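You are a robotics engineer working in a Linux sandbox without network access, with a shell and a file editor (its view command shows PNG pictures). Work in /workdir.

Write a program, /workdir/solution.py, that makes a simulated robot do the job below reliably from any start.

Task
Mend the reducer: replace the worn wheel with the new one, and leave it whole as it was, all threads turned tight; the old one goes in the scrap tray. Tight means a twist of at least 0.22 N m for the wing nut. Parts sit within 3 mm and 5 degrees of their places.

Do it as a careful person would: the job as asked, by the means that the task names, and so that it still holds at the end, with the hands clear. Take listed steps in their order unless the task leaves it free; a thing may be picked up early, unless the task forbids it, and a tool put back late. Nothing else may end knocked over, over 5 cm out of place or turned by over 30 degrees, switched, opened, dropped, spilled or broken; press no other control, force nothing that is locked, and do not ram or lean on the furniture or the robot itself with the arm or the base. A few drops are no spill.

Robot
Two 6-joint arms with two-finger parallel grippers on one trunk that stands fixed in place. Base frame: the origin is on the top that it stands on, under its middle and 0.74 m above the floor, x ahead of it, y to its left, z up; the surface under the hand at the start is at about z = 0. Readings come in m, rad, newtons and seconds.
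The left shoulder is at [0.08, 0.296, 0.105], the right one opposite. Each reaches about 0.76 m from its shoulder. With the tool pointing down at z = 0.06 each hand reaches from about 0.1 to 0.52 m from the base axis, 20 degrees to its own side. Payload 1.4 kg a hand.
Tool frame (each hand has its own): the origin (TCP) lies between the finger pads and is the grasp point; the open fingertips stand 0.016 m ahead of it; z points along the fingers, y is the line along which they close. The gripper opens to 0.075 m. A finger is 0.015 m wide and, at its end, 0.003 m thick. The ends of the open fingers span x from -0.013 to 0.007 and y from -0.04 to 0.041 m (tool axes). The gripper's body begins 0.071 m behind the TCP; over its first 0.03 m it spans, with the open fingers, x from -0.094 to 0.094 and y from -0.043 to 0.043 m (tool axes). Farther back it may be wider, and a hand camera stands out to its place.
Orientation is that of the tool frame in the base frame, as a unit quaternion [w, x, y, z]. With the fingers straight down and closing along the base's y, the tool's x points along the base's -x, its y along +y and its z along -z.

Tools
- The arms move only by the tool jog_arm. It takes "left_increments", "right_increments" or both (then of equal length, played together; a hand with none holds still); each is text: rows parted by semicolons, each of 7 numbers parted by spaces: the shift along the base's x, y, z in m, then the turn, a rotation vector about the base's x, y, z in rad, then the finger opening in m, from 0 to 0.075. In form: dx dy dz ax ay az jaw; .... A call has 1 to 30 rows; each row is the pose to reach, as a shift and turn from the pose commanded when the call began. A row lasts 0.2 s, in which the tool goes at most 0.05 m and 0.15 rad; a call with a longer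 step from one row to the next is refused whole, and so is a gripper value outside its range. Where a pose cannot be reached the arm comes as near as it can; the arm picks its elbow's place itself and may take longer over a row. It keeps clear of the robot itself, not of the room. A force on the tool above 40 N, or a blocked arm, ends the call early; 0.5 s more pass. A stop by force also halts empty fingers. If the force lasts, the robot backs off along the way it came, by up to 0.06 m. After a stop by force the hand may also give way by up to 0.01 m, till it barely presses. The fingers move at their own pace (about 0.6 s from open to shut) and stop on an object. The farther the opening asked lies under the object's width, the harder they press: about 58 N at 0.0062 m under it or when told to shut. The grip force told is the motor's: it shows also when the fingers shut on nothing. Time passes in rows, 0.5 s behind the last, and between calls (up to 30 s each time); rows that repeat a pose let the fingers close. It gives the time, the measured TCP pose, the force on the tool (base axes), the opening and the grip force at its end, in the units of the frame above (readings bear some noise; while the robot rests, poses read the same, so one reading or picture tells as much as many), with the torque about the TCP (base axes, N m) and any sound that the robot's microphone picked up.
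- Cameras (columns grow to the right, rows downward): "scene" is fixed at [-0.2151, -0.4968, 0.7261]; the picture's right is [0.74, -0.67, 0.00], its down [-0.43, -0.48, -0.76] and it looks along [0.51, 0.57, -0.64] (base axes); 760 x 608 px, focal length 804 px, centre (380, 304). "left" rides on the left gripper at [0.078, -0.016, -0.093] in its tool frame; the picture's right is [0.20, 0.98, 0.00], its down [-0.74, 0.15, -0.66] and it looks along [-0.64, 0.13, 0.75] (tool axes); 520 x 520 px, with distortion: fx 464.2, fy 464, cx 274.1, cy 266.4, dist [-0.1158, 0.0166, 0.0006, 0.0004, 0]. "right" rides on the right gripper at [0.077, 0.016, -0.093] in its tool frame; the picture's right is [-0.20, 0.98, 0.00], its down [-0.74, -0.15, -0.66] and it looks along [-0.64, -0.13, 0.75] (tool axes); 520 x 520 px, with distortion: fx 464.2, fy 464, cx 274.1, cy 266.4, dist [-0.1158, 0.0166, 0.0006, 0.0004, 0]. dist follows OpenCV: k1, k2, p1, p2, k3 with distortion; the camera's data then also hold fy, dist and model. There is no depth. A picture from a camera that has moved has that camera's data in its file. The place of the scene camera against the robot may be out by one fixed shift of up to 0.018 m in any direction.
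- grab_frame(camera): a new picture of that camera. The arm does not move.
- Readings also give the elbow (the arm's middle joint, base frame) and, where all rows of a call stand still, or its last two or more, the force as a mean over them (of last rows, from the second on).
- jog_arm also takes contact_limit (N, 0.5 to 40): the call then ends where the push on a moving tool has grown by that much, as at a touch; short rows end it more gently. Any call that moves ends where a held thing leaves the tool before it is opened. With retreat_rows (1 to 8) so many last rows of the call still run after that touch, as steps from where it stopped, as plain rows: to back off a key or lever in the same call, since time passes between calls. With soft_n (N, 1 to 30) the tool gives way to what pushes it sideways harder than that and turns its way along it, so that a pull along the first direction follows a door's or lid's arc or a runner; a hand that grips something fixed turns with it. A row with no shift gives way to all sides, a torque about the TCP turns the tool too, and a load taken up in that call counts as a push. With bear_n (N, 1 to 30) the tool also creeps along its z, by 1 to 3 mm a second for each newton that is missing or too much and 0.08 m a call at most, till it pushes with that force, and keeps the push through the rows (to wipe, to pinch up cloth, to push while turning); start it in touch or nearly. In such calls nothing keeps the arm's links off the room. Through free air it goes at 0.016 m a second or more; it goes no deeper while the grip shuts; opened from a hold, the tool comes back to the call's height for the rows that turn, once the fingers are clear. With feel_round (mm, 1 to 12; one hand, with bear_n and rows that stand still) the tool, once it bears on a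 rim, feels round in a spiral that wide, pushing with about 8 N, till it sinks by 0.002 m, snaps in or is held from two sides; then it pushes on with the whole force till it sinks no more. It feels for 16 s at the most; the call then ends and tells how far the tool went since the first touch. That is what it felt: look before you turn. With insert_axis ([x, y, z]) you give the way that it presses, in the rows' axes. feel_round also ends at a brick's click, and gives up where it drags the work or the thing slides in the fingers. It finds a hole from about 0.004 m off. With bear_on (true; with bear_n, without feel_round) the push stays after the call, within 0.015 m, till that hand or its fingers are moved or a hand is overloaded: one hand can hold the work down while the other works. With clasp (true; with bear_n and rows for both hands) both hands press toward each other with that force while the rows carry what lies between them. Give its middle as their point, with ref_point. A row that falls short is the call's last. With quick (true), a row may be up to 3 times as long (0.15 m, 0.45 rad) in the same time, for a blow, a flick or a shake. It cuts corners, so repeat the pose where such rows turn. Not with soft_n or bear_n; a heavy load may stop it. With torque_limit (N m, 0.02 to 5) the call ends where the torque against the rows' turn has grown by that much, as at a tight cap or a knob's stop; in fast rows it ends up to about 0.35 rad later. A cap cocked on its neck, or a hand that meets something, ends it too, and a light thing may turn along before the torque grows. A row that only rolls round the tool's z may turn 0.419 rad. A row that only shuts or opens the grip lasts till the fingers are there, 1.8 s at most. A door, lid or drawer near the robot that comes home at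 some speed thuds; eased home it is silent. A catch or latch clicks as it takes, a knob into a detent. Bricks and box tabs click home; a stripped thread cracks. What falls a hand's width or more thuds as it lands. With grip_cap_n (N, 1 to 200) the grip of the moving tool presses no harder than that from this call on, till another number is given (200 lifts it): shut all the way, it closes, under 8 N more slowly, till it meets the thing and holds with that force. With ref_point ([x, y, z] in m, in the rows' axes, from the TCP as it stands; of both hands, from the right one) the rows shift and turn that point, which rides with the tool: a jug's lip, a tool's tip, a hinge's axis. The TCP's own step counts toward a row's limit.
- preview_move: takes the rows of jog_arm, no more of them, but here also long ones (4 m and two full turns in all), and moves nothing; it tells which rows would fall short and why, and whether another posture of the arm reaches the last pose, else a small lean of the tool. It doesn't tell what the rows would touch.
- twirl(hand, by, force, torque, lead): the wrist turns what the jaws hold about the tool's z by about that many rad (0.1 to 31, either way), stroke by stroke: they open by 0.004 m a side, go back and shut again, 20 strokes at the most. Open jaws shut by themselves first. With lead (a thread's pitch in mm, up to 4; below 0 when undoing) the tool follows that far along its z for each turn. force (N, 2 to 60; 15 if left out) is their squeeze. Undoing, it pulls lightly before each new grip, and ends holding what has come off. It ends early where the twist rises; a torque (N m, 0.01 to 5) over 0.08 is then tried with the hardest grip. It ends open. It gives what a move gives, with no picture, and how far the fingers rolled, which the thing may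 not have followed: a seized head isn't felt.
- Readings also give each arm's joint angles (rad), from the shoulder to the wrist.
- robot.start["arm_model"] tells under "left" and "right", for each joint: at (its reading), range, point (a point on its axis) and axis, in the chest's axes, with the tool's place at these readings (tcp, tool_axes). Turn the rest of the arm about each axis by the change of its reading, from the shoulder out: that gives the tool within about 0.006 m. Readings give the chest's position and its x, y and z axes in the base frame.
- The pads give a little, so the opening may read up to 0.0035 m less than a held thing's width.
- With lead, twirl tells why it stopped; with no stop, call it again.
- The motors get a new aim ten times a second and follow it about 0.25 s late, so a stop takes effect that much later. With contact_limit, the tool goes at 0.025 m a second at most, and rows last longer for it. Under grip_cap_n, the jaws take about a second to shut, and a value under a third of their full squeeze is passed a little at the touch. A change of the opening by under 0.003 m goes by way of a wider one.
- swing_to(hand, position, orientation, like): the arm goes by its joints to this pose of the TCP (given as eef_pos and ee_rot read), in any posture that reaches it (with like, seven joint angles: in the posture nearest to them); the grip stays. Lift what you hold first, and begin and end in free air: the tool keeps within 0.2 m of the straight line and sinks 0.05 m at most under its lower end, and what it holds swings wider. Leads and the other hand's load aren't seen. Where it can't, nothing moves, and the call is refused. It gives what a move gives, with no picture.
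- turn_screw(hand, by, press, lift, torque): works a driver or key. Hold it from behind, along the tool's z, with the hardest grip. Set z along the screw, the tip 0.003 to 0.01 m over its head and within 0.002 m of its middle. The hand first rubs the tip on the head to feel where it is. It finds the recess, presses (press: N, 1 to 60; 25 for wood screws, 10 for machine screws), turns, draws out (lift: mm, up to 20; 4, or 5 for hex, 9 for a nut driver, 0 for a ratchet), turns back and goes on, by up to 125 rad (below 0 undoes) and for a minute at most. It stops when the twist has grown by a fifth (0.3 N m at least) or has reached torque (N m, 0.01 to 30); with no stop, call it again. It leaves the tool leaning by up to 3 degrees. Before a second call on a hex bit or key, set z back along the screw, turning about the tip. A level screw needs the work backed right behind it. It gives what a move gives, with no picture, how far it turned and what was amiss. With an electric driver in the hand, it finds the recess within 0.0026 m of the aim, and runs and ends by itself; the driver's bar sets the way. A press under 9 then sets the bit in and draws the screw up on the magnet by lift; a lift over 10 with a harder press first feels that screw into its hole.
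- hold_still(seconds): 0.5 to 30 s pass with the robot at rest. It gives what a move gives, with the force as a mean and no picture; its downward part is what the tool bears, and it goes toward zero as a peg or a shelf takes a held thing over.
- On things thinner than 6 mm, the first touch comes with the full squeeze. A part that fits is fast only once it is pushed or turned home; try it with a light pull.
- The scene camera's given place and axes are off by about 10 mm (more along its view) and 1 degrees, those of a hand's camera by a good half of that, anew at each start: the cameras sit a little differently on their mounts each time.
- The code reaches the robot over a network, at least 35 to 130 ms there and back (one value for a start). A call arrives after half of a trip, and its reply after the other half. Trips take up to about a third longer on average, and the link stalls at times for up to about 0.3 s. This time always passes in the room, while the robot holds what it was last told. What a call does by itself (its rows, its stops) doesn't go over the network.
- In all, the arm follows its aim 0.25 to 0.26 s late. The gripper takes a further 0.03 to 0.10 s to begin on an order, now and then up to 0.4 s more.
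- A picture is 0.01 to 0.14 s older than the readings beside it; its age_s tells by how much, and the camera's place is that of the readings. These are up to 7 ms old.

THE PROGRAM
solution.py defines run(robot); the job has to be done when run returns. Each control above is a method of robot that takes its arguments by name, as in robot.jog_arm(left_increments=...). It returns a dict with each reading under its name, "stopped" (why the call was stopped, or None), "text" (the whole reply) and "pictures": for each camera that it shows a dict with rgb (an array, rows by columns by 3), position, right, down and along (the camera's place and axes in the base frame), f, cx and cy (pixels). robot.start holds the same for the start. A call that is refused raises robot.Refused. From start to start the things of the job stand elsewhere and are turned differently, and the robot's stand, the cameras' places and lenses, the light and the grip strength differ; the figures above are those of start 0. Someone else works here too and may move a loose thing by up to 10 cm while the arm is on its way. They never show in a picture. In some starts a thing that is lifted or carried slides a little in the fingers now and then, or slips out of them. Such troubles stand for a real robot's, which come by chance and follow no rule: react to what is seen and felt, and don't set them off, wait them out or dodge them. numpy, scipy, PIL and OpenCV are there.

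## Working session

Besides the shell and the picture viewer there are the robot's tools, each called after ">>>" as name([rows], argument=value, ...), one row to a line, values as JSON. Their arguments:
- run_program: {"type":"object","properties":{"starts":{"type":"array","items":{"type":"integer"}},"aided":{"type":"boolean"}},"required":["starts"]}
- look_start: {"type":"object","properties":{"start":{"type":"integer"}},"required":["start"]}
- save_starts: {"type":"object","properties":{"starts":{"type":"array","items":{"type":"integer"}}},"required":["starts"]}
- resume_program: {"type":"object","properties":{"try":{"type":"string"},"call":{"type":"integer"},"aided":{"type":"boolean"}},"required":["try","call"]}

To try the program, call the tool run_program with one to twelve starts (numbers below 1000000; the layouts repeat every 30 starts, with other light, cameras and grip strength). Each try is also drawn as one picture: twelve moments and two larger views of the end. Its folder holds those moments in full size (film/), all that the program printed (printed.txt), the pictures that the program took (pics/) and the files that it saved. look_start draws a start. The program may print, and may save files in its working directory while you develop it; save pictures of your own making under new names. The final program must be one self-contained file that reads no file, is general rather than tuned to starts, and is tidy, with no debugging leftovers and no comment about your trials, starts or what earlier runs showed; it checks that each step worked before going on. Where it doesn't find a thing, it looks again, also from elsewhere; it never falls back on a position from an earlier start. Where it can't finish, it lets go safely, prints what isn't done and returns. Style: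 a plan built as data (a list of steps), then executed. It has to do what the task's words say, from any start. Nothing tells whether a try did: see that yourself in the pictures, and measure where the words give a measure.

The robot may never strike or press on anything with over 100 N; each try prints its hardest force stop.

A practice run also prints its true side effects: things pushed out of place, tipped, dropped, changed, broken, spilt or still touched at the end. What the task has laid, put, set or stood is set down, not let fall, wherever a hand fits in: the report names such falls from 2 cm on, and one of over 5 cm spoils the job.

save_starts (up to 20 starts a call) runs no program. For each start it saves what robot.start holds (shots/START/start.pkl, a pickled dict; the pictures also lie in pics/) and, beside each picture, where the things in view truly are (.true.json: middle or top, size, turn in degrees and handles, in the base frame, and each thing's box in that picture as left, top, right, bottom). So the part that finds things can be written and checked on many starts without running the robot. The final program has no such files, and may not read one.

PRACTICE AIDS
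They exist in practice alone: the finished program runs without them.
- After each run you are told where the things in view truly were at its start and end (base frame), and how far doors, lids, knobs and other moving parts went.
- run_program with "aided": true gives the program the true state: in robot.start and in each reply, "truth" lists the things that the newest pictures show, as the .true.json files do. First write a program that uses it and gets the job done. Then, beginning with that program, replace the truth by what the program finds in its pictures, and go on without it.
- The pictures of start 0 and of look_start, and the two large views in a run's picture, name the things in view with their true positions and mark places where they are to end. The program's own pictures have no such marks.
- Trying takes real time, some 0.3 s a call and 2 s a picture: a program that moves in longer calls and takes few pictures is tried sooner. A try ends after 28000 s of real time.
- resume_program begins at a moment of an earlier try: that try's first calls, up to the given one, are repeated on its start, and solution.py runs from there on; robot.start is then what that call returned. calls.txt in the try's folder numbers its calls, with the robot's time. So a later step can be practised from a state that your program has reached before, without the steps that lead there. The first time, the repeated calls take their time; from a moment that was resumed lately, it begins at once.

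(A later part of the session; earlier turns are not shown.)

```bash
cd /workdir && cat src/g_bench.py
```

```text
# ---------------------------------------------------------------- looking and moving about

SEEN = 0.5              # the least score of a fit that is believed
PLAIN = 0.66            # the same for a thing that is not where it was expected
GLIMPSED = 0.38         # the same for a part that has fallen
REACH = 405             # how far from its foot an arm works with ease


class Bench:
    """Knows the arms and the things, finds the things and moves the hands between them.
    `main` is the arm that works on the reducer, `arm` the one in use."""

    def __init__(self, robot):
        self.robot, self.table = robot, Table()
        self.arms = [Arm(robot, side) for side in ("left", "right")]
        self.main = self.arm = None
        self.open_shape, self.closed_shape = housing_shape(), closed_shape()
        self.reducer = Thing("reducer", self.closed_shape, 64, 58, np.pi / 2, "blue", ring(46, 52, count=8))
        self.tray = Thing("scrap tray", tray_shape(), 88, 35, np.pi, "red", ring(46, 4, count=8))
        self.nuts = [wing_nut("first wing nut", STUDS[0]), wing_nut("second wing nut", STUDS[1])]
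        self.cover, self.spacer = side_cover(), spacer()
        self.worn, self.new = wheel("worn wheel", 1.16, 0.39), wheel("new wheel", 1.89, 0.95)
        self.parts = [*self.nuts, self.cover, self.spacer, self.worn, self.new]
        self.things = [trunk(), self.reducer, self.tray, *self.parts]
        for part in self.parts[:-1]:
            part.carrier, part.local = self.reducer, part.seat
        self.bulk = Thing("reducer with its nuts", closed_shape(), 64, 80, np.pi / 2, "blue")
        self.bulk.carrier, self.bulk.local = self.reducer, np.eye(4)
        for nut in self.nuts:
            self.bulk.shape.post(nut.radius, 0, 80, nut.seat[:2, 3])
        self.scene_error = np.zeros(3)

    @property
    def held(self):
        return next((part for part in self.parts if part.carrier in self.arms), None)

    def besides(self, *things):
        """All other things whose places are known."""
        return [thing for thing in self.things if thing not in things and thing.at is not None]

    def put(self, thing, T, carrier=None):
        thing.put(T, carrier)
        self.reducer.shape = self.closed_shape if self.seated(self.cover) else self.open_shape

    def seated(self, part):
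        return part.carrier is self.reducer and part.local[2, 3] < part.rest + 1.5

    # moving

    def travel(self, goal, jaw=None, within=None):
        """Go up, round the arm's foot over everything in the way, and down to the goal."""
        arm, part = self.arm, self.held
        points = hand_points(max(jaw or 0, arm.width))
        if part:
            points = np.vstack([points, apply(part.local, part.hull * [1.1, 1.1, 1]) + [0, 0, 8]])
        ends = np.array([(arm.distance(T), arm.bearing(T), wrap(yaw_of(T) - arm.bearing(T)), T[2, 3])
                         for T in (arm.at, goal)])
        out, around, roll, _ = np.abs(ends[1] - ends[0])
        count = int(max(np.hypot(out, around * ends[:, 0].max()) / 30, roll / 0.27)) + 2
        way = [hand_pose(*arm.foot + r * heading(a), z, a + w) for r, a, w, z in np.linspace(*ends, count)]
        way[1:-1] = [self.drawn_in(T, points + [0, 0, min(T[2, 3] - 135, 0)]) for T in way[1:-1]]
        heights = np.maximum(self.table.heights(self.besides(part), 16), 35 if arm.calibrated else 115)
        needs = [max(T[2, 3], min(T[2, 3] + 10 - self.clearance(apply(T, points), heights), 165)) for T in way]
        tops = np.minimum(np.maximum.accumulate(needs), np.maximum.accumulate(needs[::-1])[::-1])
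        way = [arm.leaning(raised(T, top - T[2, 3])) for T, top in zip(way, tops)]
        arm.go(way[0], way[0] if jaw in (None, arm.jaw) else jaw, *way[1:], arm.leaning(goal),
               within=within, quick=not part)

    def clearance(self, points, heights):
        """How far these points are above whatever stands under them."""
        under = heights[self.table.cells(points)]
        return np.min(points[:, 2] - under, where=under > 0, initial=np.inf)

    def drawn_in(self, T, points):
        """Pose T, brought nearer to the arm's foot till the wrist and these points of the tool clear the slope."""
        arm, slope = self.arm, self.table.slope
        while self.clearance(np.r_[apply(T, points), arm.wrist_points(T)], slope) < 0 and arm.distance(T) > 165:
            T = pose(np.r_[-8 * heading(arm.bearing(T)), 0]) @ T
        return T

    def withdraw(self, outward=0.25):
        """Bring the hand close to its own foot, high up, turned away from the middle by `outward`."""
        bearing = outward * np.sign(self.arm.foot[1])
        self.travel(hand_pose(*self.arm.foot + 175 * heading(bearing), 145, bearing), None if self.held else 75)

    def use(self, arm):
        if self.arm not in (None, arm):
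            self.withdraw()
        self.arm = arm
        if self.main and not arm.calibrated:
            self.calibrate()
            if arm is not self.main:
                self.sweep()

    def arm_for(self, T, favourite):
        """The arm for working at T: the favourite if it reaches, else the nearer one."""
        if favourite and favourite.distance(T) < REACH:
            return favourite
        return min(self.arms, key=lambda arm: arm.distance(T))

    # looking

    def view(self, middle, turn, above):
        """A picture of a place, from so far round it and with the TCP so far above it."""
        arm = self.arm
        yaw = arm.bearing(middle) + turn
        away = middle[:2, 3] - (0.65 * above - 16) * heading(yaw) - arm.foot
        place = arm.foot + unit(away) * np.clip(norm(away), 150, 345 if arm.calibrated else 320)
        if norm(away) > 345:
            yaw = angle_of(middle[:2, 3] - place + 60 * heading(yaw))
        height = max(middle[2, 3] + above, 0 if arm.calibrated else 140)
        self.travel(self.drawn_in(hand_pose(*place, height, yaw), hand_points(75) - 25 * UP), None if self.held else 75)
        return arm.snap()

    def in_front(self, shot, T, *things):
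        """What may hide these things in a picture, if they are near T."""
        return [(other.shape, inv(shot.camera) @ other.at) for other in self.besides(*things)
                if other.carrier in self.arms or norm(other.at[:2, 3] - T[:2, 3]) < 170]

    def sight(self, shot, **options):
        """Bring the arm and the reducer into agreement by a picture; tells whether it was seen."""
        arm, reducer = self.arm, self.reducer
        others = self.in_front(shot, reducer.at, reducer, self.seated(self.cover) and self.cover)
        seen = arm.sight(shot, reducer.shape, reducer.at, others if arm.calibrated else (), **options)
        if seen and arm is self.main:
            moved = arm.shed_slide() @ reducer.at
            reducer.put(upright(*moved[:2, 3], 0, yaw_of(moved)))
            shot.camera = arm.at @ arm.mount
        return seen

    def align(self, shot):
        if not (self.sight(shot) or self.held is self.cover or self.sight(shot, slip=6, search=50)):
            raise Trouble("the reducer is not where it was")

    def calibrate(self):
        """Learn the errors of the arm in use from pictures of its fingers and of the reducer."""
        arm, seen = self.arm, 0
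        for outward in (0.25, 0.8, -0.3):
            self.withdraw(outward)
            if arm.find_mount():
                break
        else:
            raise Trouble(f"the {arm.side} camera does not show its fingers")
        arm.pivot = self.reducer.at
        for turn, above in [(0, 85), (1.5, 65), (0.7, 55), (-0.8, 60), (-1.5, 70)]:
            shot = self.view(raised(self.reducer.at, 58), turn if arm is self.main else turn / 3, above)
            if self.sight(shot, search=30 if seen else 100):
                seen, arm.calibrated = seen + 1, True
                if arm is self.main:
                    self.orient(shot)
        if seen < 3:
            arm.errors, arm.doubt, arm.calibrated = np.zeros(18), np.diag(ERROR_SPREAD ** 2), False
            raise Trouble(f"the {arm.side} camera does not show the reducer")

    def orient(self, shot):
        """Of the four ways in which the square reducer may stand, take the one that explains most."""
        whole = closed_shape()
        for nut in self.nuts:
            whole.add(nut.shape, nut.seat)
        ways = [turned(self.reducer.at, k * np.pi / 2) for k in range(4)]
        fits = [refined([(shot, ())], whole, T, [0.5] * 6, reaches=(3, 2)) for T in ways]
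        merits = [(fit.score - 0.4) * fit.count - (10 if k else 0) for k, fit in enumerate(fits)]
        self.reducer.put(ways[np.argmax(merits)])

    def match(self, shot, thing, guesses, spread, reach, shape=None):
        """The best fit of a thing in a picture, from guessed poses that may be `reach` pixels off."""
        others = self.in_front(shot, guesses[0], thing, thing is self.cover and self.seated(thing) and self.reducer)
        if not self.arm.calibrated:
            guesses = [raised(T, z) for T in guesses for z in range(-24, 25, 12)]
            others, spread = (), (10, 10, 12, 5, 5, 6)
        shape = shape or thing.shape
        return max((refined([(shot, others)], shape, T, spread, reaches=(8, 6, 4, 3, 2, 2)[thing.radius < 40:])
                    for T in likely_poses(shot, shape, guesses, others, reach)), key=lambda fit: fit.score)

    def spots(self, shot, thing):
        """The places within reach at which a picture shows the colour of a thing, as (score, place).
        A light part may also have fallen on another thing."""
        others = [other for other in self.besides(thing, self.tray) if other.carrier is not thing]
        places = self.table.places[::2, ::2].reshape(-1, 3)
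        distances = np.min([norm(places[:, :2] - arm.foot) for arm in self.arms], 0)
        places = places[(places[:, 0] > 10) & (distances > 100) & (distances < 480)]
        spots = likely_places(shot.without(others, 6), thing, thing.colour, places)
        if thing.light and thing.fallen:
            ledges = np.vstack([apply(other.at, other.ledges) for other in self.besides()])
            spots += likely_places(shot.without(others, 2), thing, "grey", places)
            spots += [(0.2, place) for place in ledges[shot.shows(shot.pixels(ledges))]]
        return spots

    def resting(self, shot, part, T):
        """The best fit of a light part that has fallen and come to rest near T, upright or not."""
        fits = [self.match(shot, part, [turned(T, turn) for turn in part.turns()], (4, 4, 2.5, 0.4, 0.4, 5), 60)]
        for lean in part.leans:
            guesses = [part.lying(T[:3, 3], rz(yaw) @ rot([lean, 0, 0])) for yaw in YAWS]
            fit = self.match(shot, part, guesses, (4, 4, 2.5, 3, 3, 5), 60, part.all_round)
            if fit.score > SEEN and stands_out(shot, part.shape, fit.at):
                fit.score = (fit.score + 0.85) / 2
                fits.append(fit)
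        for fit in fits:
            fit.score *= min(1, fit.count / 65)
        return max(fits, key=lambda fit: fit.score)

    def standing(self, shot, thing, T, reach):
        """The best fit of a thing that stands or rests near T, turned in any way.  Its like does not count."""
        if thing.light and thing.fallen:
            fit = self.resting(shot, thing, T)
        else:
            fit = self.match(shot, thing, [turned(T, turn) for turn in thing.turns()], (4, 4, 2.5, 0.4, 0.4, 5), reach)
        if thing in self.parts and any(norm(other.at[:3, 3] - fit.at[:3, 3]) < 10
                                       for other in self.besides(thing, self.tray)):
            fit.score = 0
        return fit

    def recognise(self, shot, thing):
        """Find a thing that stands on the table or in the tray, or a light part however it lies, in a picture."""
        spots = [(score, upright(*place, yaw_of(thing.at))) for score, place in self.spots(shot, thing)]
        fits = [self.standing(shot, thing, T, thing.radius + 12) for _, T in spots]
        expected = upright(*thing.at[:2, 3], 0, yaw_of(thing.at)) if thing.fallen else thing.at
        fit = max([self.standing(shot, thing, expected, 70)] + [fit for fit in fits if fit.score > PLAIN],
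                  key=lambda fit: fit.score)
        if fit.score < SEEN:
            if spots and spots[0][0] > 0.2 and not thing.light:
                thing.put(spots[0][1])
            return False
        thing.fallen = thing.fallen and thing.light and (lean_of(fit.at) > 8 * DEG or fit.at[2, 3] > 7)
        if thing.fallen:
            thing.put(fit.at)
        elif thing is self.reducer:
            thing.put(upright(*apply(fit.at, 55 * UP)[:2], 0, yaw_of(fit.at)))
        else:
            thing.put(turned(level(fit.at), keyway_turn(shot, fit.at) if thing is self.new else 0), thing.carrier)
        return True

    def follow(self, shot, thing):
        """Measure anew a thing that stands about where it is thought to; tells whether it does."""
        fit = self.match(shot, thing, [thing.at], (3, 3, 1.5, 0.3, 0.3, 3), 20)
        if fit.score > SEEN:
            thing.put(level(fit.at), thing.carrier)
        return fit.score > SEEN

    def on_peg(self, shot, part, reach=0):
        """Measure how high a part sits on its shaft or stud, and how it is turned; tells whether it does."""
        base = self.reducer.at @ upright(*part.seat[:2, 3], 0, yaw_of(inv(self.reducer.at) @ part.at))
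        guesses = [turned(raised(base, z), turn)
                   for z in np.arange(part.seat[2, 3], min(part.rest + 22, part.peg), 2) for turn in part.turns()]
        fit = self.match(shot, part, guesses, (0.3, 0.3, 2, 0.3, 0.3, 5), reach)
        if fit.score > SEEN:
            part.fallen = False
            self.put(part, upright(*base[:2, 3], fit.at[2, 3], yaw_of(fit.at)), self.reducer)
        return fit.score > SEEN

    def see(self, thing):
        """Look at the place of a thing, from other sides too if need be; tells whether it is there."""
        for turn in (0, 0.6, -0.6, 0.2):
            before, top = thing.at, raised(thing.at, thing.height)
            cramped = thing in self.parts and norm(top[:2, 3] - self.reducer.at[:2, 3]) < 130
            shot = self.view(top, turn, max(60, 1.3 * thing.radius, 115 * cramped - top[2, 3]))
            if self.arm.calibrated and not self.held:
                self.table.note(shot, self.besides())
            if self.recognise(shot, thing) and norm(thing.at[:2, 3] - before[:2, 3]) < 40:
                return True
        return False

    def survey(self, part):
        """Look from three sides and from high up for a heavy part that has fallen; tells whether it lies there."""
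        def look(place, turn):
            shot = self.view(upright(*place[:2], 50), turn, 85)
            return shot, patch_of(shot, part.colour, self.besides(part))
        shot, patch = look(part.at[:3, 3], 0)
        if not len(patch):
            return False
        place = shot.on_level(patch.mean(0), 35)[0]
        shots, patches = zip(*[look(place, turn) for turn in (0, 0.8, -0.8)])
        if not any(len(patch) for patch in patches):
            return False
        part.put(pose(place, part.at[:3, :3]))
        fit = any_pose([(shot, self.in_front(shot, part.at, part)) for shot in shots], patches, part)
        if fit.score < GLIMPSED:
            return False
        turn = yaw_of(part.at) - yaw_of(fit.at)
        part.put(fit.at @ upright(0, 0, 0, turn - wrap(turn, part.period)))
        if lean_of(part.at) > 6 * DEG or part.at[2, 3] > 10:
            return True
        part.put(upright(*part.at[:2, 3], 0, yaw_of(part.at)))
        return self.see(part)

    def fell_back(self, part):
        """Look from high up whether a part that has fallen is on its shaft or stud again."""
        self.use(self.main)
        shot = self.view(self.reducer.at @ upright(*part.seat[:2, 3], 50), 0, 85)
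        self.sight(shot)
        return self.on_peg(shot, part, 8)

    def vacant(self, T, radius):
        """Look whether the table is still empty round T."""
        shot = self.view(T, 0, 100).without(self.besides(), 14)
        taken = self.table.showing(shot, shot.mask("steel")) & (norm(self.table.places - T[:3, 3]) < radius + 4)
        if taken.sum() > 5:
            self.table.bare &= cv2.dilate(np.uint8(taken), disc(10)) == 0
        return taken.sum() <= 5

    def sweep(self):
        """Pictures of the table all round the arm in use; they go into the map once the arm knows its errors."""
        shots = []
        for outward in (1.1, 0.6, 0.1, -0.4, -0.9, -1.35):
            self.withdraw(outward)
            shots.append(self.arm.snap())
            if self.arm.calibrated:
                self.sight(shots[-1], search=20)
                self.table.note(shots[-1], self.besides())
        return shots

    def clues(self, thing):
        """Places at which to look for a thing: its last, what the scene camera shows, what the hands' do."""
        def merit(shot, place):
            return 0 if thing.toppled else self.standing(shot, thing, upright(*place), thing.radius + 12).score
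        if thing.local is not None:
            yield thing.at[:3, 3]
        if thing.fallen:
            yield self.reducer.at[:3, 3]
        scene = Shot(self.robot.grab_frame(camera="scene")["pictures"]["scene"])
        scene.camera = pose(self.scene_error) @ scene.camera
        if not thing.light:
            yield from [place for score, place in self.spots(scene, thing)[:2] if score > 0.12]
        for arm in sorted(self.arms, key=lambda arm: arm is not self.arm):
            self.use(arm)
            found = [(score + merit(shot, place), place)
                     for shot in self.sweep() for score, place in self.spots(shot, thing)]
            yield from [place for score, place in distinct(found, 60, 2) if score > 0.15]

    def find(self, thing, favourite=None):
        """Find a thing on the table, with the favourite arm if it reaches; tells whether it was found."""
        last, carrier = thing.at, thing.carrier
        for place in self.clues(thing):
            self.put(thing, upright(*place[:2], 0, 0 if last is None else yaw_of(last)))
            self.use(self.arm_for(thing.at, favourite or self.main))
            if self.survey(thing) if thing.toppled else self.see(thing):
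                return True
        self.put(thing, last, carrier)
        return False

    def inspect(self, part):
        """Look for a part on its shaft or stud; tells whether it is there."""
        self.use(self.main)
        for turn in (0, 0.7, -0.7):
            shot = self.view(raised(self.reducer.at @ part.seat, part.height), turn,
                             part.peg + 28 - part.seat[2, 3] - part.height)
            if not (self.sight(shot) or self.sight(shot, slip=6, search=50)):
                self.find(self.reducer)
            elif self.on_peg(shot, part):
                return True
        return False

    def locate(self, thing, favourite=None):
        """Find a thing wherever it is, looking first where it was last.
        If it is not found standing, the next search takes it for fallen."""
        mounted = thing.carrier is self.reducer or thing.fallen and self.fell_back(thing)
        if not (mounted and self.inspect(thing) or self.find(thing, favourite)
                or thing in self.parts and thing.local is not None and self.inspect(thing)):
            thing.fallen = thing in self.parts
            raise Trouble(f"the {thing.name} is not to be seen")

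    def find_reducer(self):
        self.main = None
        self.locate(self.reducer)
        self.main = self.arm_for(self.reducer.at, None)
        self.use(self.main)
        for score, place in self.spots(Shot(self.robot.start["pictures"]["scene"]), self.reducer)[:1]:
            if score > 0.4 and norm(self.reducer.at[:3, 3] - place) < 80:
                self.scene_error = self.reducer.at[:3, 3] - place
```

```bash
cd /workdir && cat src/f_things.py src/c_shapes.py; cat dev/evallight.py
```

```text
# ---------------------------------------------------------------- what is on the table

YAWS = np.arange(36) * 10 * DEG
LEAD = 1.0              # of the studs' thread

# A line through a part's axis along which the fingers can hold it, with the hand's possible
# yaws against the part and the degrees by which it may be pitched about that line.
Span = namedtuple("Span", "height width yaws pitches")


class Thing:
    """Something that stands on the table or rides on a `carrier`: the reducer, the tray or a hand.
    It looks the same after a turn by `period`; radius and height are those of its bulk.
    `ledges` are the places on it at which a small part may come to rest."""

    def __init__(self, name, shape, radius, height, period, colour, ledges=()):
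        self.name, self.shape, self.radius, self.height = name, shape, radius, height
        self.period, self.colour, self.ledges = period, colour, np.reshape(ledges, (-1, 3))
        self.carrier = self.local = None
        self.fallen = self.light = False

    @property
    def at(self):
        """Its pose, or None while it has not been found."""
        base = self.carrier.at if self.carrier else np.eye(4)
        return None if base is None or self.local is None else base @ self.local

    @property
    def toppled(self):
        """Whether it may lie in any way at all."""
        return self.fallen and not self.light

    def put(self, T, carrier=None):
        self.carrier, self.local = carrier, inv(carrier.at) @ T if carrier else T

    def turns(self):
        """Turns to try when looking for it."""
        count = int(self.period * self.radius / 6 + 0.5)
        return np.arange(-count, count + 1) * self.period / (2 * count + 1)


class Part(Thing):
    """A part that slides on the shaft or a stud.

    width, opening: of the fingers when they hold it and when they let it go
    hold, grips:    the TCP's height over its foot, and the hand's possible yaws against its own
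    seat:           its place in the reducer
    peg, rest:      the heights of its foot where it meets the shaft or stud, and where it stops sliding
    failed:         the hand's yaws in the grips that have failed since the last good one

    While it counts as `fallen` it shows the edges of the shape `all_round`, and is taken across one
    of its `spans`.  A heavy part may then lean by up to `topple`, a light one by one of its `leans`.
    Let go at a lean within one of the ranges `steady` (degrees), it rights itself or stays as it is.
    """

    def __init__(self, *look, width, opening, hold, grips, weight, seat, peg, rest, spans,
                 topple=0, leans=(), all_round=None, steady=((0, 25),)):
        super().__init__(*look)
        self.width, self.opening, self.hold, self.grips, self.weight = width, opening, hold, grips, weight
        self.seat, self.peg, self.rest, self.spans, self.failed = seat, peg, rest, spans, []
        self.topple, self.leans, self.all_round, self.steady = topple, leans, all_round or self.shape, steady
        self.light = weight < 1
        bulk = [] if self.light else [ring(r, z) for r in np.linspace(0, self.radius, 5) for z in (0, self.height)]
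        self.hull = np.vstack(bulk + self.shape.bodies)

    def clear_of(self, width):
        """An opening at which the fingers pass a span of this width."""
        return min(width + (10 if self.light else 16), 75)

    def lying(self, place, R):
        """Its pose when it is turned by R and lies on a place."""
        points = self.hull @ R.T
        return pose(place - np.r_[points[:, :2].mean(0), points[:, 2].min()], R)

    def grip_pose(self, T, yaw):
        return hand_pose(*T[:3, 3] + self.hold * UP, yaw)

    def failures(self, yaw):
        return np.sum(np.abs(wrap(np.subtract(self.failed, yaw))) < 0.3)

    def attitudes(self):
        """Turns that cover all the ways in which it may lie after a fall."""
        step = 1.3 / np.sqrt(self.radius) + 0.03
        for lean in np.linspace(0, self.topple, round(self.topple / step) + 1):
            for side in np.linspace(0, 2 * np.pi, round(2 * np.pi * np.sin(lean) / step) + 1, endpoint=False):
                for spin in np.linspace(0, self.period, max(1, round(self.period / step)), endpoint=False):
                    yield rot(lean * np.r_[heading(side), 0]) @ rz(spin)


def wing_nut(name, stud):
    return Part(name, nut_shape(), 18, 22, np.pi, "steel", width=12.7, opening=44, hold=16.3, grips=YAWS[::18],
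                weight=0.2, seat=upright(*stud, 58), peg=71, rest=64,
                leans=(90 * DEG, 114 * DEG), all_round=fallen_nut_shape(), steady=[(0, 28), (85, 95)],
                spans=[Span(9.8, 12.7, YAWS[::18], range(-60, 41, 10)), Span(16, 35, YAWS[9::18], range(-90, 91, 5))])


def side_cover():
    ledges = [*ring(46, 10, count=8), 26 * UP]
    return Part("cover", cover_shape(), 64, 12, np.pi / 2, "blue", ledges, width=37.2, opening=56, hold=26.5,
                grips=YAWS[::9] + np.pi / 4, weight=2.5, seat=upright(0, 0, 48), peg=90, rest=48,
                topple=65 * DEG, spans=[Span(20.5, 37.2, YAWS, range(-60, 31, 5))])


def spacer():
    return Part("spacer", spacer_shape(), 11, 12, 0, "steel", width=20.9, opening=38, hold=18.3, grips=YAWS,
                weight=0.2, seat=upright(0, 0, 50), peg=90, rest=50,
                leans=(35 * DEG, 90 * DEG), all_round=fallen_spacer_shape(), steady=[(0, 50)],
                spans=[Span(9.5, 20.9, YAWS[::2], range(-70, 61, 10))])


def wheel(name, root, crest):
    return Part(name, wheel_shape(root, crest), 31, 17, 12 * DEG, "gold", width=29.3, opening=37, hold=33.5,
                grips=YAWS, weight=4, seat=upright(0, 0, 18), peg=90, rest=18,
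                topple=np.pi, all_round=fallen_wheel_shape(root, crest), steady=[(0, 57), (82, 92), (133, 142)],
                spans=[Span(27, 29.3, YAWS, range(-90, 31, 5)), Span(9, 60.5, YAWS, range(-180, 180, 5))])


def trunk():
    thing = Thing("trunk", Shape().post(52, 0, 48).post(42, 48, 95), 52, 95, 0, None)
    thing.put(np.eye(4))
    return thing


class Table:
    """A map of the table: the cells that have been `viewed`, those in which its `bare` top showed,
    and those of them in which it was plainly `green`."""

    CELL = 4

    def __init__(self):
        self.places = np.mgrid[-80:640:self.CELL, -720:720:self.CELL, 0:1][..., 0].transpose(1, 2, 0).astype(float)
        self.viewed, self.bare, self.green = np.zeros((3, *self.places.shape[:2]), bool)
        self.slope = np.zeros(self.bare.shape, np.float32)

    def showing(self, shot, mask):
        """The cells that fall on a mask in a picture."""
        pixels = shot.pixels(self.places)
        return shot.shows(pixels) & (sample(mask, pixels) > 0)

    def note(self, shot, things):
        """Enter a picture.  Whatever hides a wide part of the table right up to its back, and is neither
        one of the things nor the red tray, is taken to lean back steeply, as the leaflet on its stand does."""
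        self.viewed |= self.showing(shot, shot.clear - shot.mask("red"))
        self.bare |= self.showing(shot, cv2.erode(shot.table_top(), disc(2)))
        self.green |= self.showing(shot, cv2.erode(shot.mask("green"), disc(2)))
        self.slope[:] = 0
        hidden = (~self.green & (self.heights(things, 16) == 0)) * cv2.dilate(np.uint8(self.viewed), disc(3))
        _, patches = cv2.connectedComponents(cv2.morphologyEx(hidden, cv2.MORPH_OPEN, disc(12)))
        at_back = (np.cumsum(self.green[::-1], 0)[::-1] < 4) & (patches > 0)
        hidden &= cv2.dilate(np.uint8(np.isin(patches, patches[at_back])), disc(5))
        self.slope = 2 * self.CELL * np.cumsum(cv2.dilate(hidden, np.ones((1, 15))), 0, np.float32)

    def cells(self, points):
        index = np.round((points[..., :2] - self.places[0, 0, :2]) / self.CELL).astype(np.int32)
        return tuple(np.clip(index, 0, np.subtract(self.bare.shape, 1)).T)

    def heights(self, things, margin):
        """How high the slope and the things reach in each cell, each made wider by `margin`."""
        heights = self.slope.copy()
        bodies = [apply(thing.at, body) for thing in things for body in thing.shape.bodies]
        for body in sorted(bodies, key=lambda body: body[:, 2].max()):
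            hull = cv2.convexHull(np.column_stack(self.cells(body)[::-1]).astype(np.int32))
            cv2.fillConvexPoly(heights, hull, body[:, 2].max())
        return cv2.dilate(heights, disc(round(margin / self.CELL)))

    def room(self, clear):
        """How far each cell is from the nearest one that is not clear."""
        return self.CELL * cv2.distanceTransform(np.uint8(clear), cv2.DIST_L2, 5)

    def free_places(self, radius, things, arms, liking, count=5):
        """Places for a part that all these arms reach; those with most room, and best liked, first."""
        room = self.room(self.bare & (self.heights(things, 0) == 0))
        merit = np.minimum(room, max(radius + 35, 70)) + liking
        usable = (room > radius + 10) & (self.places[..., 0] > 90)
        for arm in arms:
            distance = norm(self.places[..., :2] - arm.foot)
            usable &= (distance > 180) & (distance < 395)
            merit -= 0.15 * np.maximum(distance - 300, 0)
        for _ in range(count):
            if usable.any():
                place = self.places[usable][np.argmax(merit[usable])]
                usable &= norm(self.places - place) > 30
                yield upright(*place)


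# ---------------------------------------------------------------- the hand and the parts

TIP = 14.5              # the fingertips, ahead of the TCP
PADS = 8                # where the fingers bear on a part, ahead of the TCP


def finger_shape(jaw):
    """Both fingers in the tool's axes."""
    shape = Shape()
    for side in (-1, 1):
        def placed(points):
            return (np.array(points, float) + [0, jaw / 2, 0]) * [1, side, 1]
        shape.line(placed([(5.72, 2.95, 13.4), (5.78, 7.59, -12.7), (5.97, 20.9, -45)]), 1.7)
        shape.line(placed([(5.72, 0.6, 14.4), (5.72, 2.2, 14.4)]), 0.4)
        shape.line(placed([(4.7, 0.08, 14.6), (-5.5, 0.08, 14.6)]), 1, seen_from=[0, -side, 0])
        shape.line(placed([(-5.5, 0.08, 14.6), (-18.6, 0.11, 0), (-54.85, 2.6, -40)]), 3, seen_from=[0, -side, 0])
        knee = box((-30, 5.8), (0, 7.6), [-12.7])
        shape.body(placed(box((-5.5, 5.7), (0, 3), [TIP])), placed(knee))
        shape.body(placed(knee), placed(box((-70, 6), (2, 27), [-58])))
    return shape


def hand_points(jaw):
    """Points on the underside of the fingers, the gripper and its camera, in the tool's axes."""
    fingers = [box(np.linspace(1.2 * (z - TIP) - 8, 6, 8), np.linspace(-1, 1, 7) * (jaw / 2 + thickness), [z])
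               for z, thickness in [(TIP, 3), (0, 5.5), (-13, 8), (-25, 13), (-37, 18), (-49, 23)]]
    body = box(np.linspace(-96, 6, 9), np.linspace(-1, 1, 9) * max(43, jaw / 2 + 27), [-60])
    camera = box(np.linspace(20, 125, 8), (-30, -15, 0, 15, 30), [-71])
    return np.vstack([*fingers, body, camera])


STUDS = [(-40, 40), (40, -40)]
DOWELS = [(-40, -40), (40, 40)]


def housing_shape():
    """The open reducer; its origin is on the table under the shaft."""
    shape = Shape().line(rounded_square(51.13, 10.2, 52), 3, True).circle(33.88, 52, count=64)
    shape.circle(6, 90.2, seen_from=1).circle(7.5, 88.6, seen_from=-1)
    shape.line([(-52.3, -22.2, 10.15), (-52.3, 22.2, 10.15), (-52.3, 22.2, 42.8), (-52.3, -22.2, 42.8)],
               3, True, [-1, 0, -0.2])
    for k in range(4):
        corner = [(x, y, z) for x, y in [(0, 49), (49, 0), (51, 45), (45, 51)] for z in (0, 51)]
        for wall in (corner, box((34.5, 51.5), (-43, 43), (0, 51))):
            shape.body(wall @ rz(k * np.pi / 2).T)
    for at in STUDS:
        shape.post(3, 52, 71, at)
    return shape.post(7.5, 20, 88.7).body(box((17, 66), (-76, -50), (0, 48)))


def cover_shape(holes=True):
    shape = Shape().line(rounded_square(51.95, 11, 10), 3, True).circle(12.87, 26, count=32).circle(9.45, 26)
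    shape.circle(19, 25.15, seen_from=1).circle(18.87, 10, seen_from=1)
    for at in (STUDS + DOWELS) * holes:
        shape.circle(3.3, 9.65, at, 16)
    return shape.post(19, 10, 25).body(rounded_square(51.9, 10.2, 3), rounded_square(51.9, 10.2, 9))


def closed_shape():
    """The reducer with its cover on."""
    shape = housing_shape().add(cover_shape(holes=False), upright(0, 0, 48))
    for at in DOWELS:
        shape.circle(2, 57.25, at, 12)
    return shape


def wheel_shape(root, crest):
    """A wheel with its keyway along x; root and crest are half the width of a tooth."""
    shape = Shape().circle(15, 30.93, count=48, seen_from=1).circle(14.15, 32, count=48, seen_from=-1)
    shape.line(ring(7.98, 31.87, count=36)[2:-1], 9, seen_from=1)
    shape.line(ring(7.69, 31.17, count=36)[2:-1], 9, seen_from=-1)
    shape.line([(8.4, -2.28, 32), (10, -2.28, 32), (10, 2.28, 32), (8.4, 2.28, 32)], 0.45)
    for k in range(30):
        R = rz((12 * k - 0.4) * DEG).T
        for side in (-1, 1):
            shape.line(np.array([(28, side * root, 16.6), (30.6, side * crest, 16.6)]) @ R, 1.3, seen_from=UP)
    return shape.post(14.5, 16, 31).post(27, 0, 16)


def fallen_wheel_shape(root, crest):
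    """A wheel with the edges of its side and its underside too."""
    shape = wheel_shape(root, crest).circle(15, 0, count=48).circle(7.8, 0, count=32).circle(15, 16.6, count=48)
    for k in range(30):
        R = rz((12 * k - 0.4) * DEG).T
        for side in (-1, 1):
            shape.line(np.array([(28, side * root, 0), (30.6, side * crest, 0)]) @ R, 1.3, seen_from=-UP)
            shape.line(box([30.6], [side * crest], (1, 16)) @ R, 5, seen_from=R[0])
    return shape


def spacer_shape():
    shape = Shape().circle(11, 11.55, count=40, seen_from=1).circle(10.68, 12, count=40, seen_from=-1)
    shape.circle(7.88, 11.5, count=32, seen_from=1).circle(7.7, 11.22, count=32, seen_from=-1)
    return shape.circle(11, 0.5, seen_from=1).post(10.8, 0, 11)


def fallen_spacer_shape():
    shape = Shape().post(10.8, 0.3, 11.7)
    for z in (0.2, 11.8):
        shape.circle(10.9, z, count=40).circle(7.8, z, count=32)
    return shape


def nut_shape():
    """A wing nut with its wings along x."""
    shape = Shape().circle(7, 11.1, count=32, seen_from=1).circle(6.12, 12.3, count=32, seen_from=-1)
    shape.circle(3.5, 11.86, count=20).circle(6.9, 0.2, seen_from=1)
    wing = [(6, 4), (12.5, 7), (17.8, 15), (16.3, 20.8), (12.2, 21.3), (5.3, 12)]
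    for end in (-1, 1):
        top = np.array([(11.95, -1.78, 21.56), (16.86, -1.78, 21.09), (16.86, 1.78, 21.09), (11.95, 1.78, 21.56)])
        shape.line(top * [end, 1, 1], 1, True)
        for side in (-1.6, 1.6):
            shape.line([(5.25 * end, side, 13.5), (11.95 * end, side, 21.56)], 1.5)
        shape.body([(x * end, y, z) for x, z in wing for y in (-1.4, 1.4)])
    return shape.post(6.8, 0, 10.3)


def fallen_nut_shape():
    """The edges of a wing nut that show when it lies on its side."""
    shape = Shape().circle(6.5, 0.2, count=32).post(6.8, 0.3, 11.3)
    wing = [(6.25, 4), (12.75, 7), (17.8, 15), (16.8, 20.8), (11.7, 21.8), (4.8, 12.5)]
    for end, side in itertools.product((-1, 1), (-1.5, 1.5)):
        shape.line([(x * end, side, z) for x, z in wing], 1.2, seen_from=[0, side, 0])
    return shape


def tray_shape():
    shape = Shape()
    for k, (half, length) in enumerate([(62, 68), (77, 53)] * 2):
        R = rz(k * np.pi / 2).T
        shape.line(box([half], (-length, length), [35]) @ R, 4)
        shape.line(box([half + 6.8], (-length, length), [34.5]) @ R, 2, seen_from=0.1 * UP - R[0])
        shape.body(box((half + 0.5, half + 6), (-length - 9, length + 9), (0, 34)) @ R)
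    return shape.body(box((-62, 62), (-77, 77), (0, 4)))


exec(open('/workdir/dev/li.py').read())
import time
for i in map(int,sys.argv[1:]):
    o=[]
    for s in case(i)[:14]:
        job,part=bench(i,s); c=centre(i,s); vis=s.shows(s.pixels(c+ring(12,0,count=6))).mean()
        cs=[c+np.subtract(t['centre'],LI[i]['t']['centre'])*1000 for t in s.truth if t['name']==LI[i]['t']['name'] and 'centre' in t]
        part.fallen=True; part.put(upright(*s.on_level([[270,200]],0)[0])); t0=time.time()
        ok=job.recognise(s,part); e=min(norm(apply(part.at,[0,0,part.height/2])-c) for c in cs)
        o.append('ok%.0f'%(lean_of(part.at)/DEG) if ok and e<5 else 'FALSE(%d l%.0f e%.0f)'%(s.n,lean_of(part.at)/DEG,e) if ok else 'miss(%d d%.0f)'%(s.n,norm(s.camera[:3,3]-c)) if vis>0.9 else '-')
    print(i,part.name[-6:],'tilt',LI[i]['t']['tilt'],'z%.0f'%c[2],*o)
```

```bash
cd /workdir && cat src/*.py > solution.py && python3 -m pyflakes solution.py; python3 -c "import ast;ast.parse(open('solution.py').read())"; awk 'length>120' solution.py | wc -l; grep -n -i -E "truth|open\(|pickle|start [0-9]|trial|TODO|debug" solution.py; grep -n "print(" solution.py; cp solution.py dev/final_047.py; cp -r src dev/src_047; cat src/i_run.py
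```

```text
0
2079:            print(f"{name}: {trouble}")
2089:            print("Not done: " + "; ".join(name for name, *_ in plan[index:]))
2091:    print("The reducer is mended.")
# ---------------------------------------------------------------- the job

def make_plan(fitter):
    """The steps: what each is called, what does it, and to what."""
    first, second = fitter.nuts
    return [
        ("find the reducer", fitter.find_reducer),
        ("map the table", fitter.sweep),
        ("find the new wheel", fitter.locate, fitter.new),
        ("find the scrap tray", fitter.locate, fitter.tray),
        ("make room to turn the wing nuts", fitter.make_room),
        ("take off the first wing nut", fitter.unscrew, first),
        ("take off the second wing nut", fitter.unscrew, second),
        ("take off the cover", fitter.lay_aside, fitter.cover),
        ("take off the spacer", fitter.lay_aside, fitter.spacer),
        ("put the worn wheel in the scrap tray", fitter.scrap, fitter.worn),
        ("fit the new wheel", fitter.fit_wheel, fitter.new),
        ("fit the spacer", fitter.fit, fitter.spacer),
        ("fit the cover", fitter.fit, fitter.cover),
        ("put on the first wing nut", fitter.fit, first),
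        ("tighten the first wing nut", fitter.screw_tight, first),
        ("put on the second wing nut", fitter.fit, second),
        ("tighten the second wing nut", fitter.screw_tight, second),
        ("leave the reducer where it stood", fitter.slide_back),
        ("take the hand away", fitter.withdraw),
    ]


def attempt(fitter, name, action, *things):
    """Do a step, and after a mishap try it again; tells whether it got done."""
    for mishaps in range(7):
        try:
            if mishaps:
                fitter.recover()
            action(*things)
            return True
        except Exception as trouble:
            print(f"{name}: {trouble}")
    return False


def run(robot):
    fitter = Fitter(robot)
    plan = make_plan(fitter)
    for index, step in enumerate(plan):
        if not attempt(fitter, *step):
            attempt(fitter, "let go", fitter.give_up)
            print("Not done: " + "; ".join(name for name, *_ in plan[index:]))
            return
    print("The reducer is mended.")
python3.13: No module named pyflakes
```

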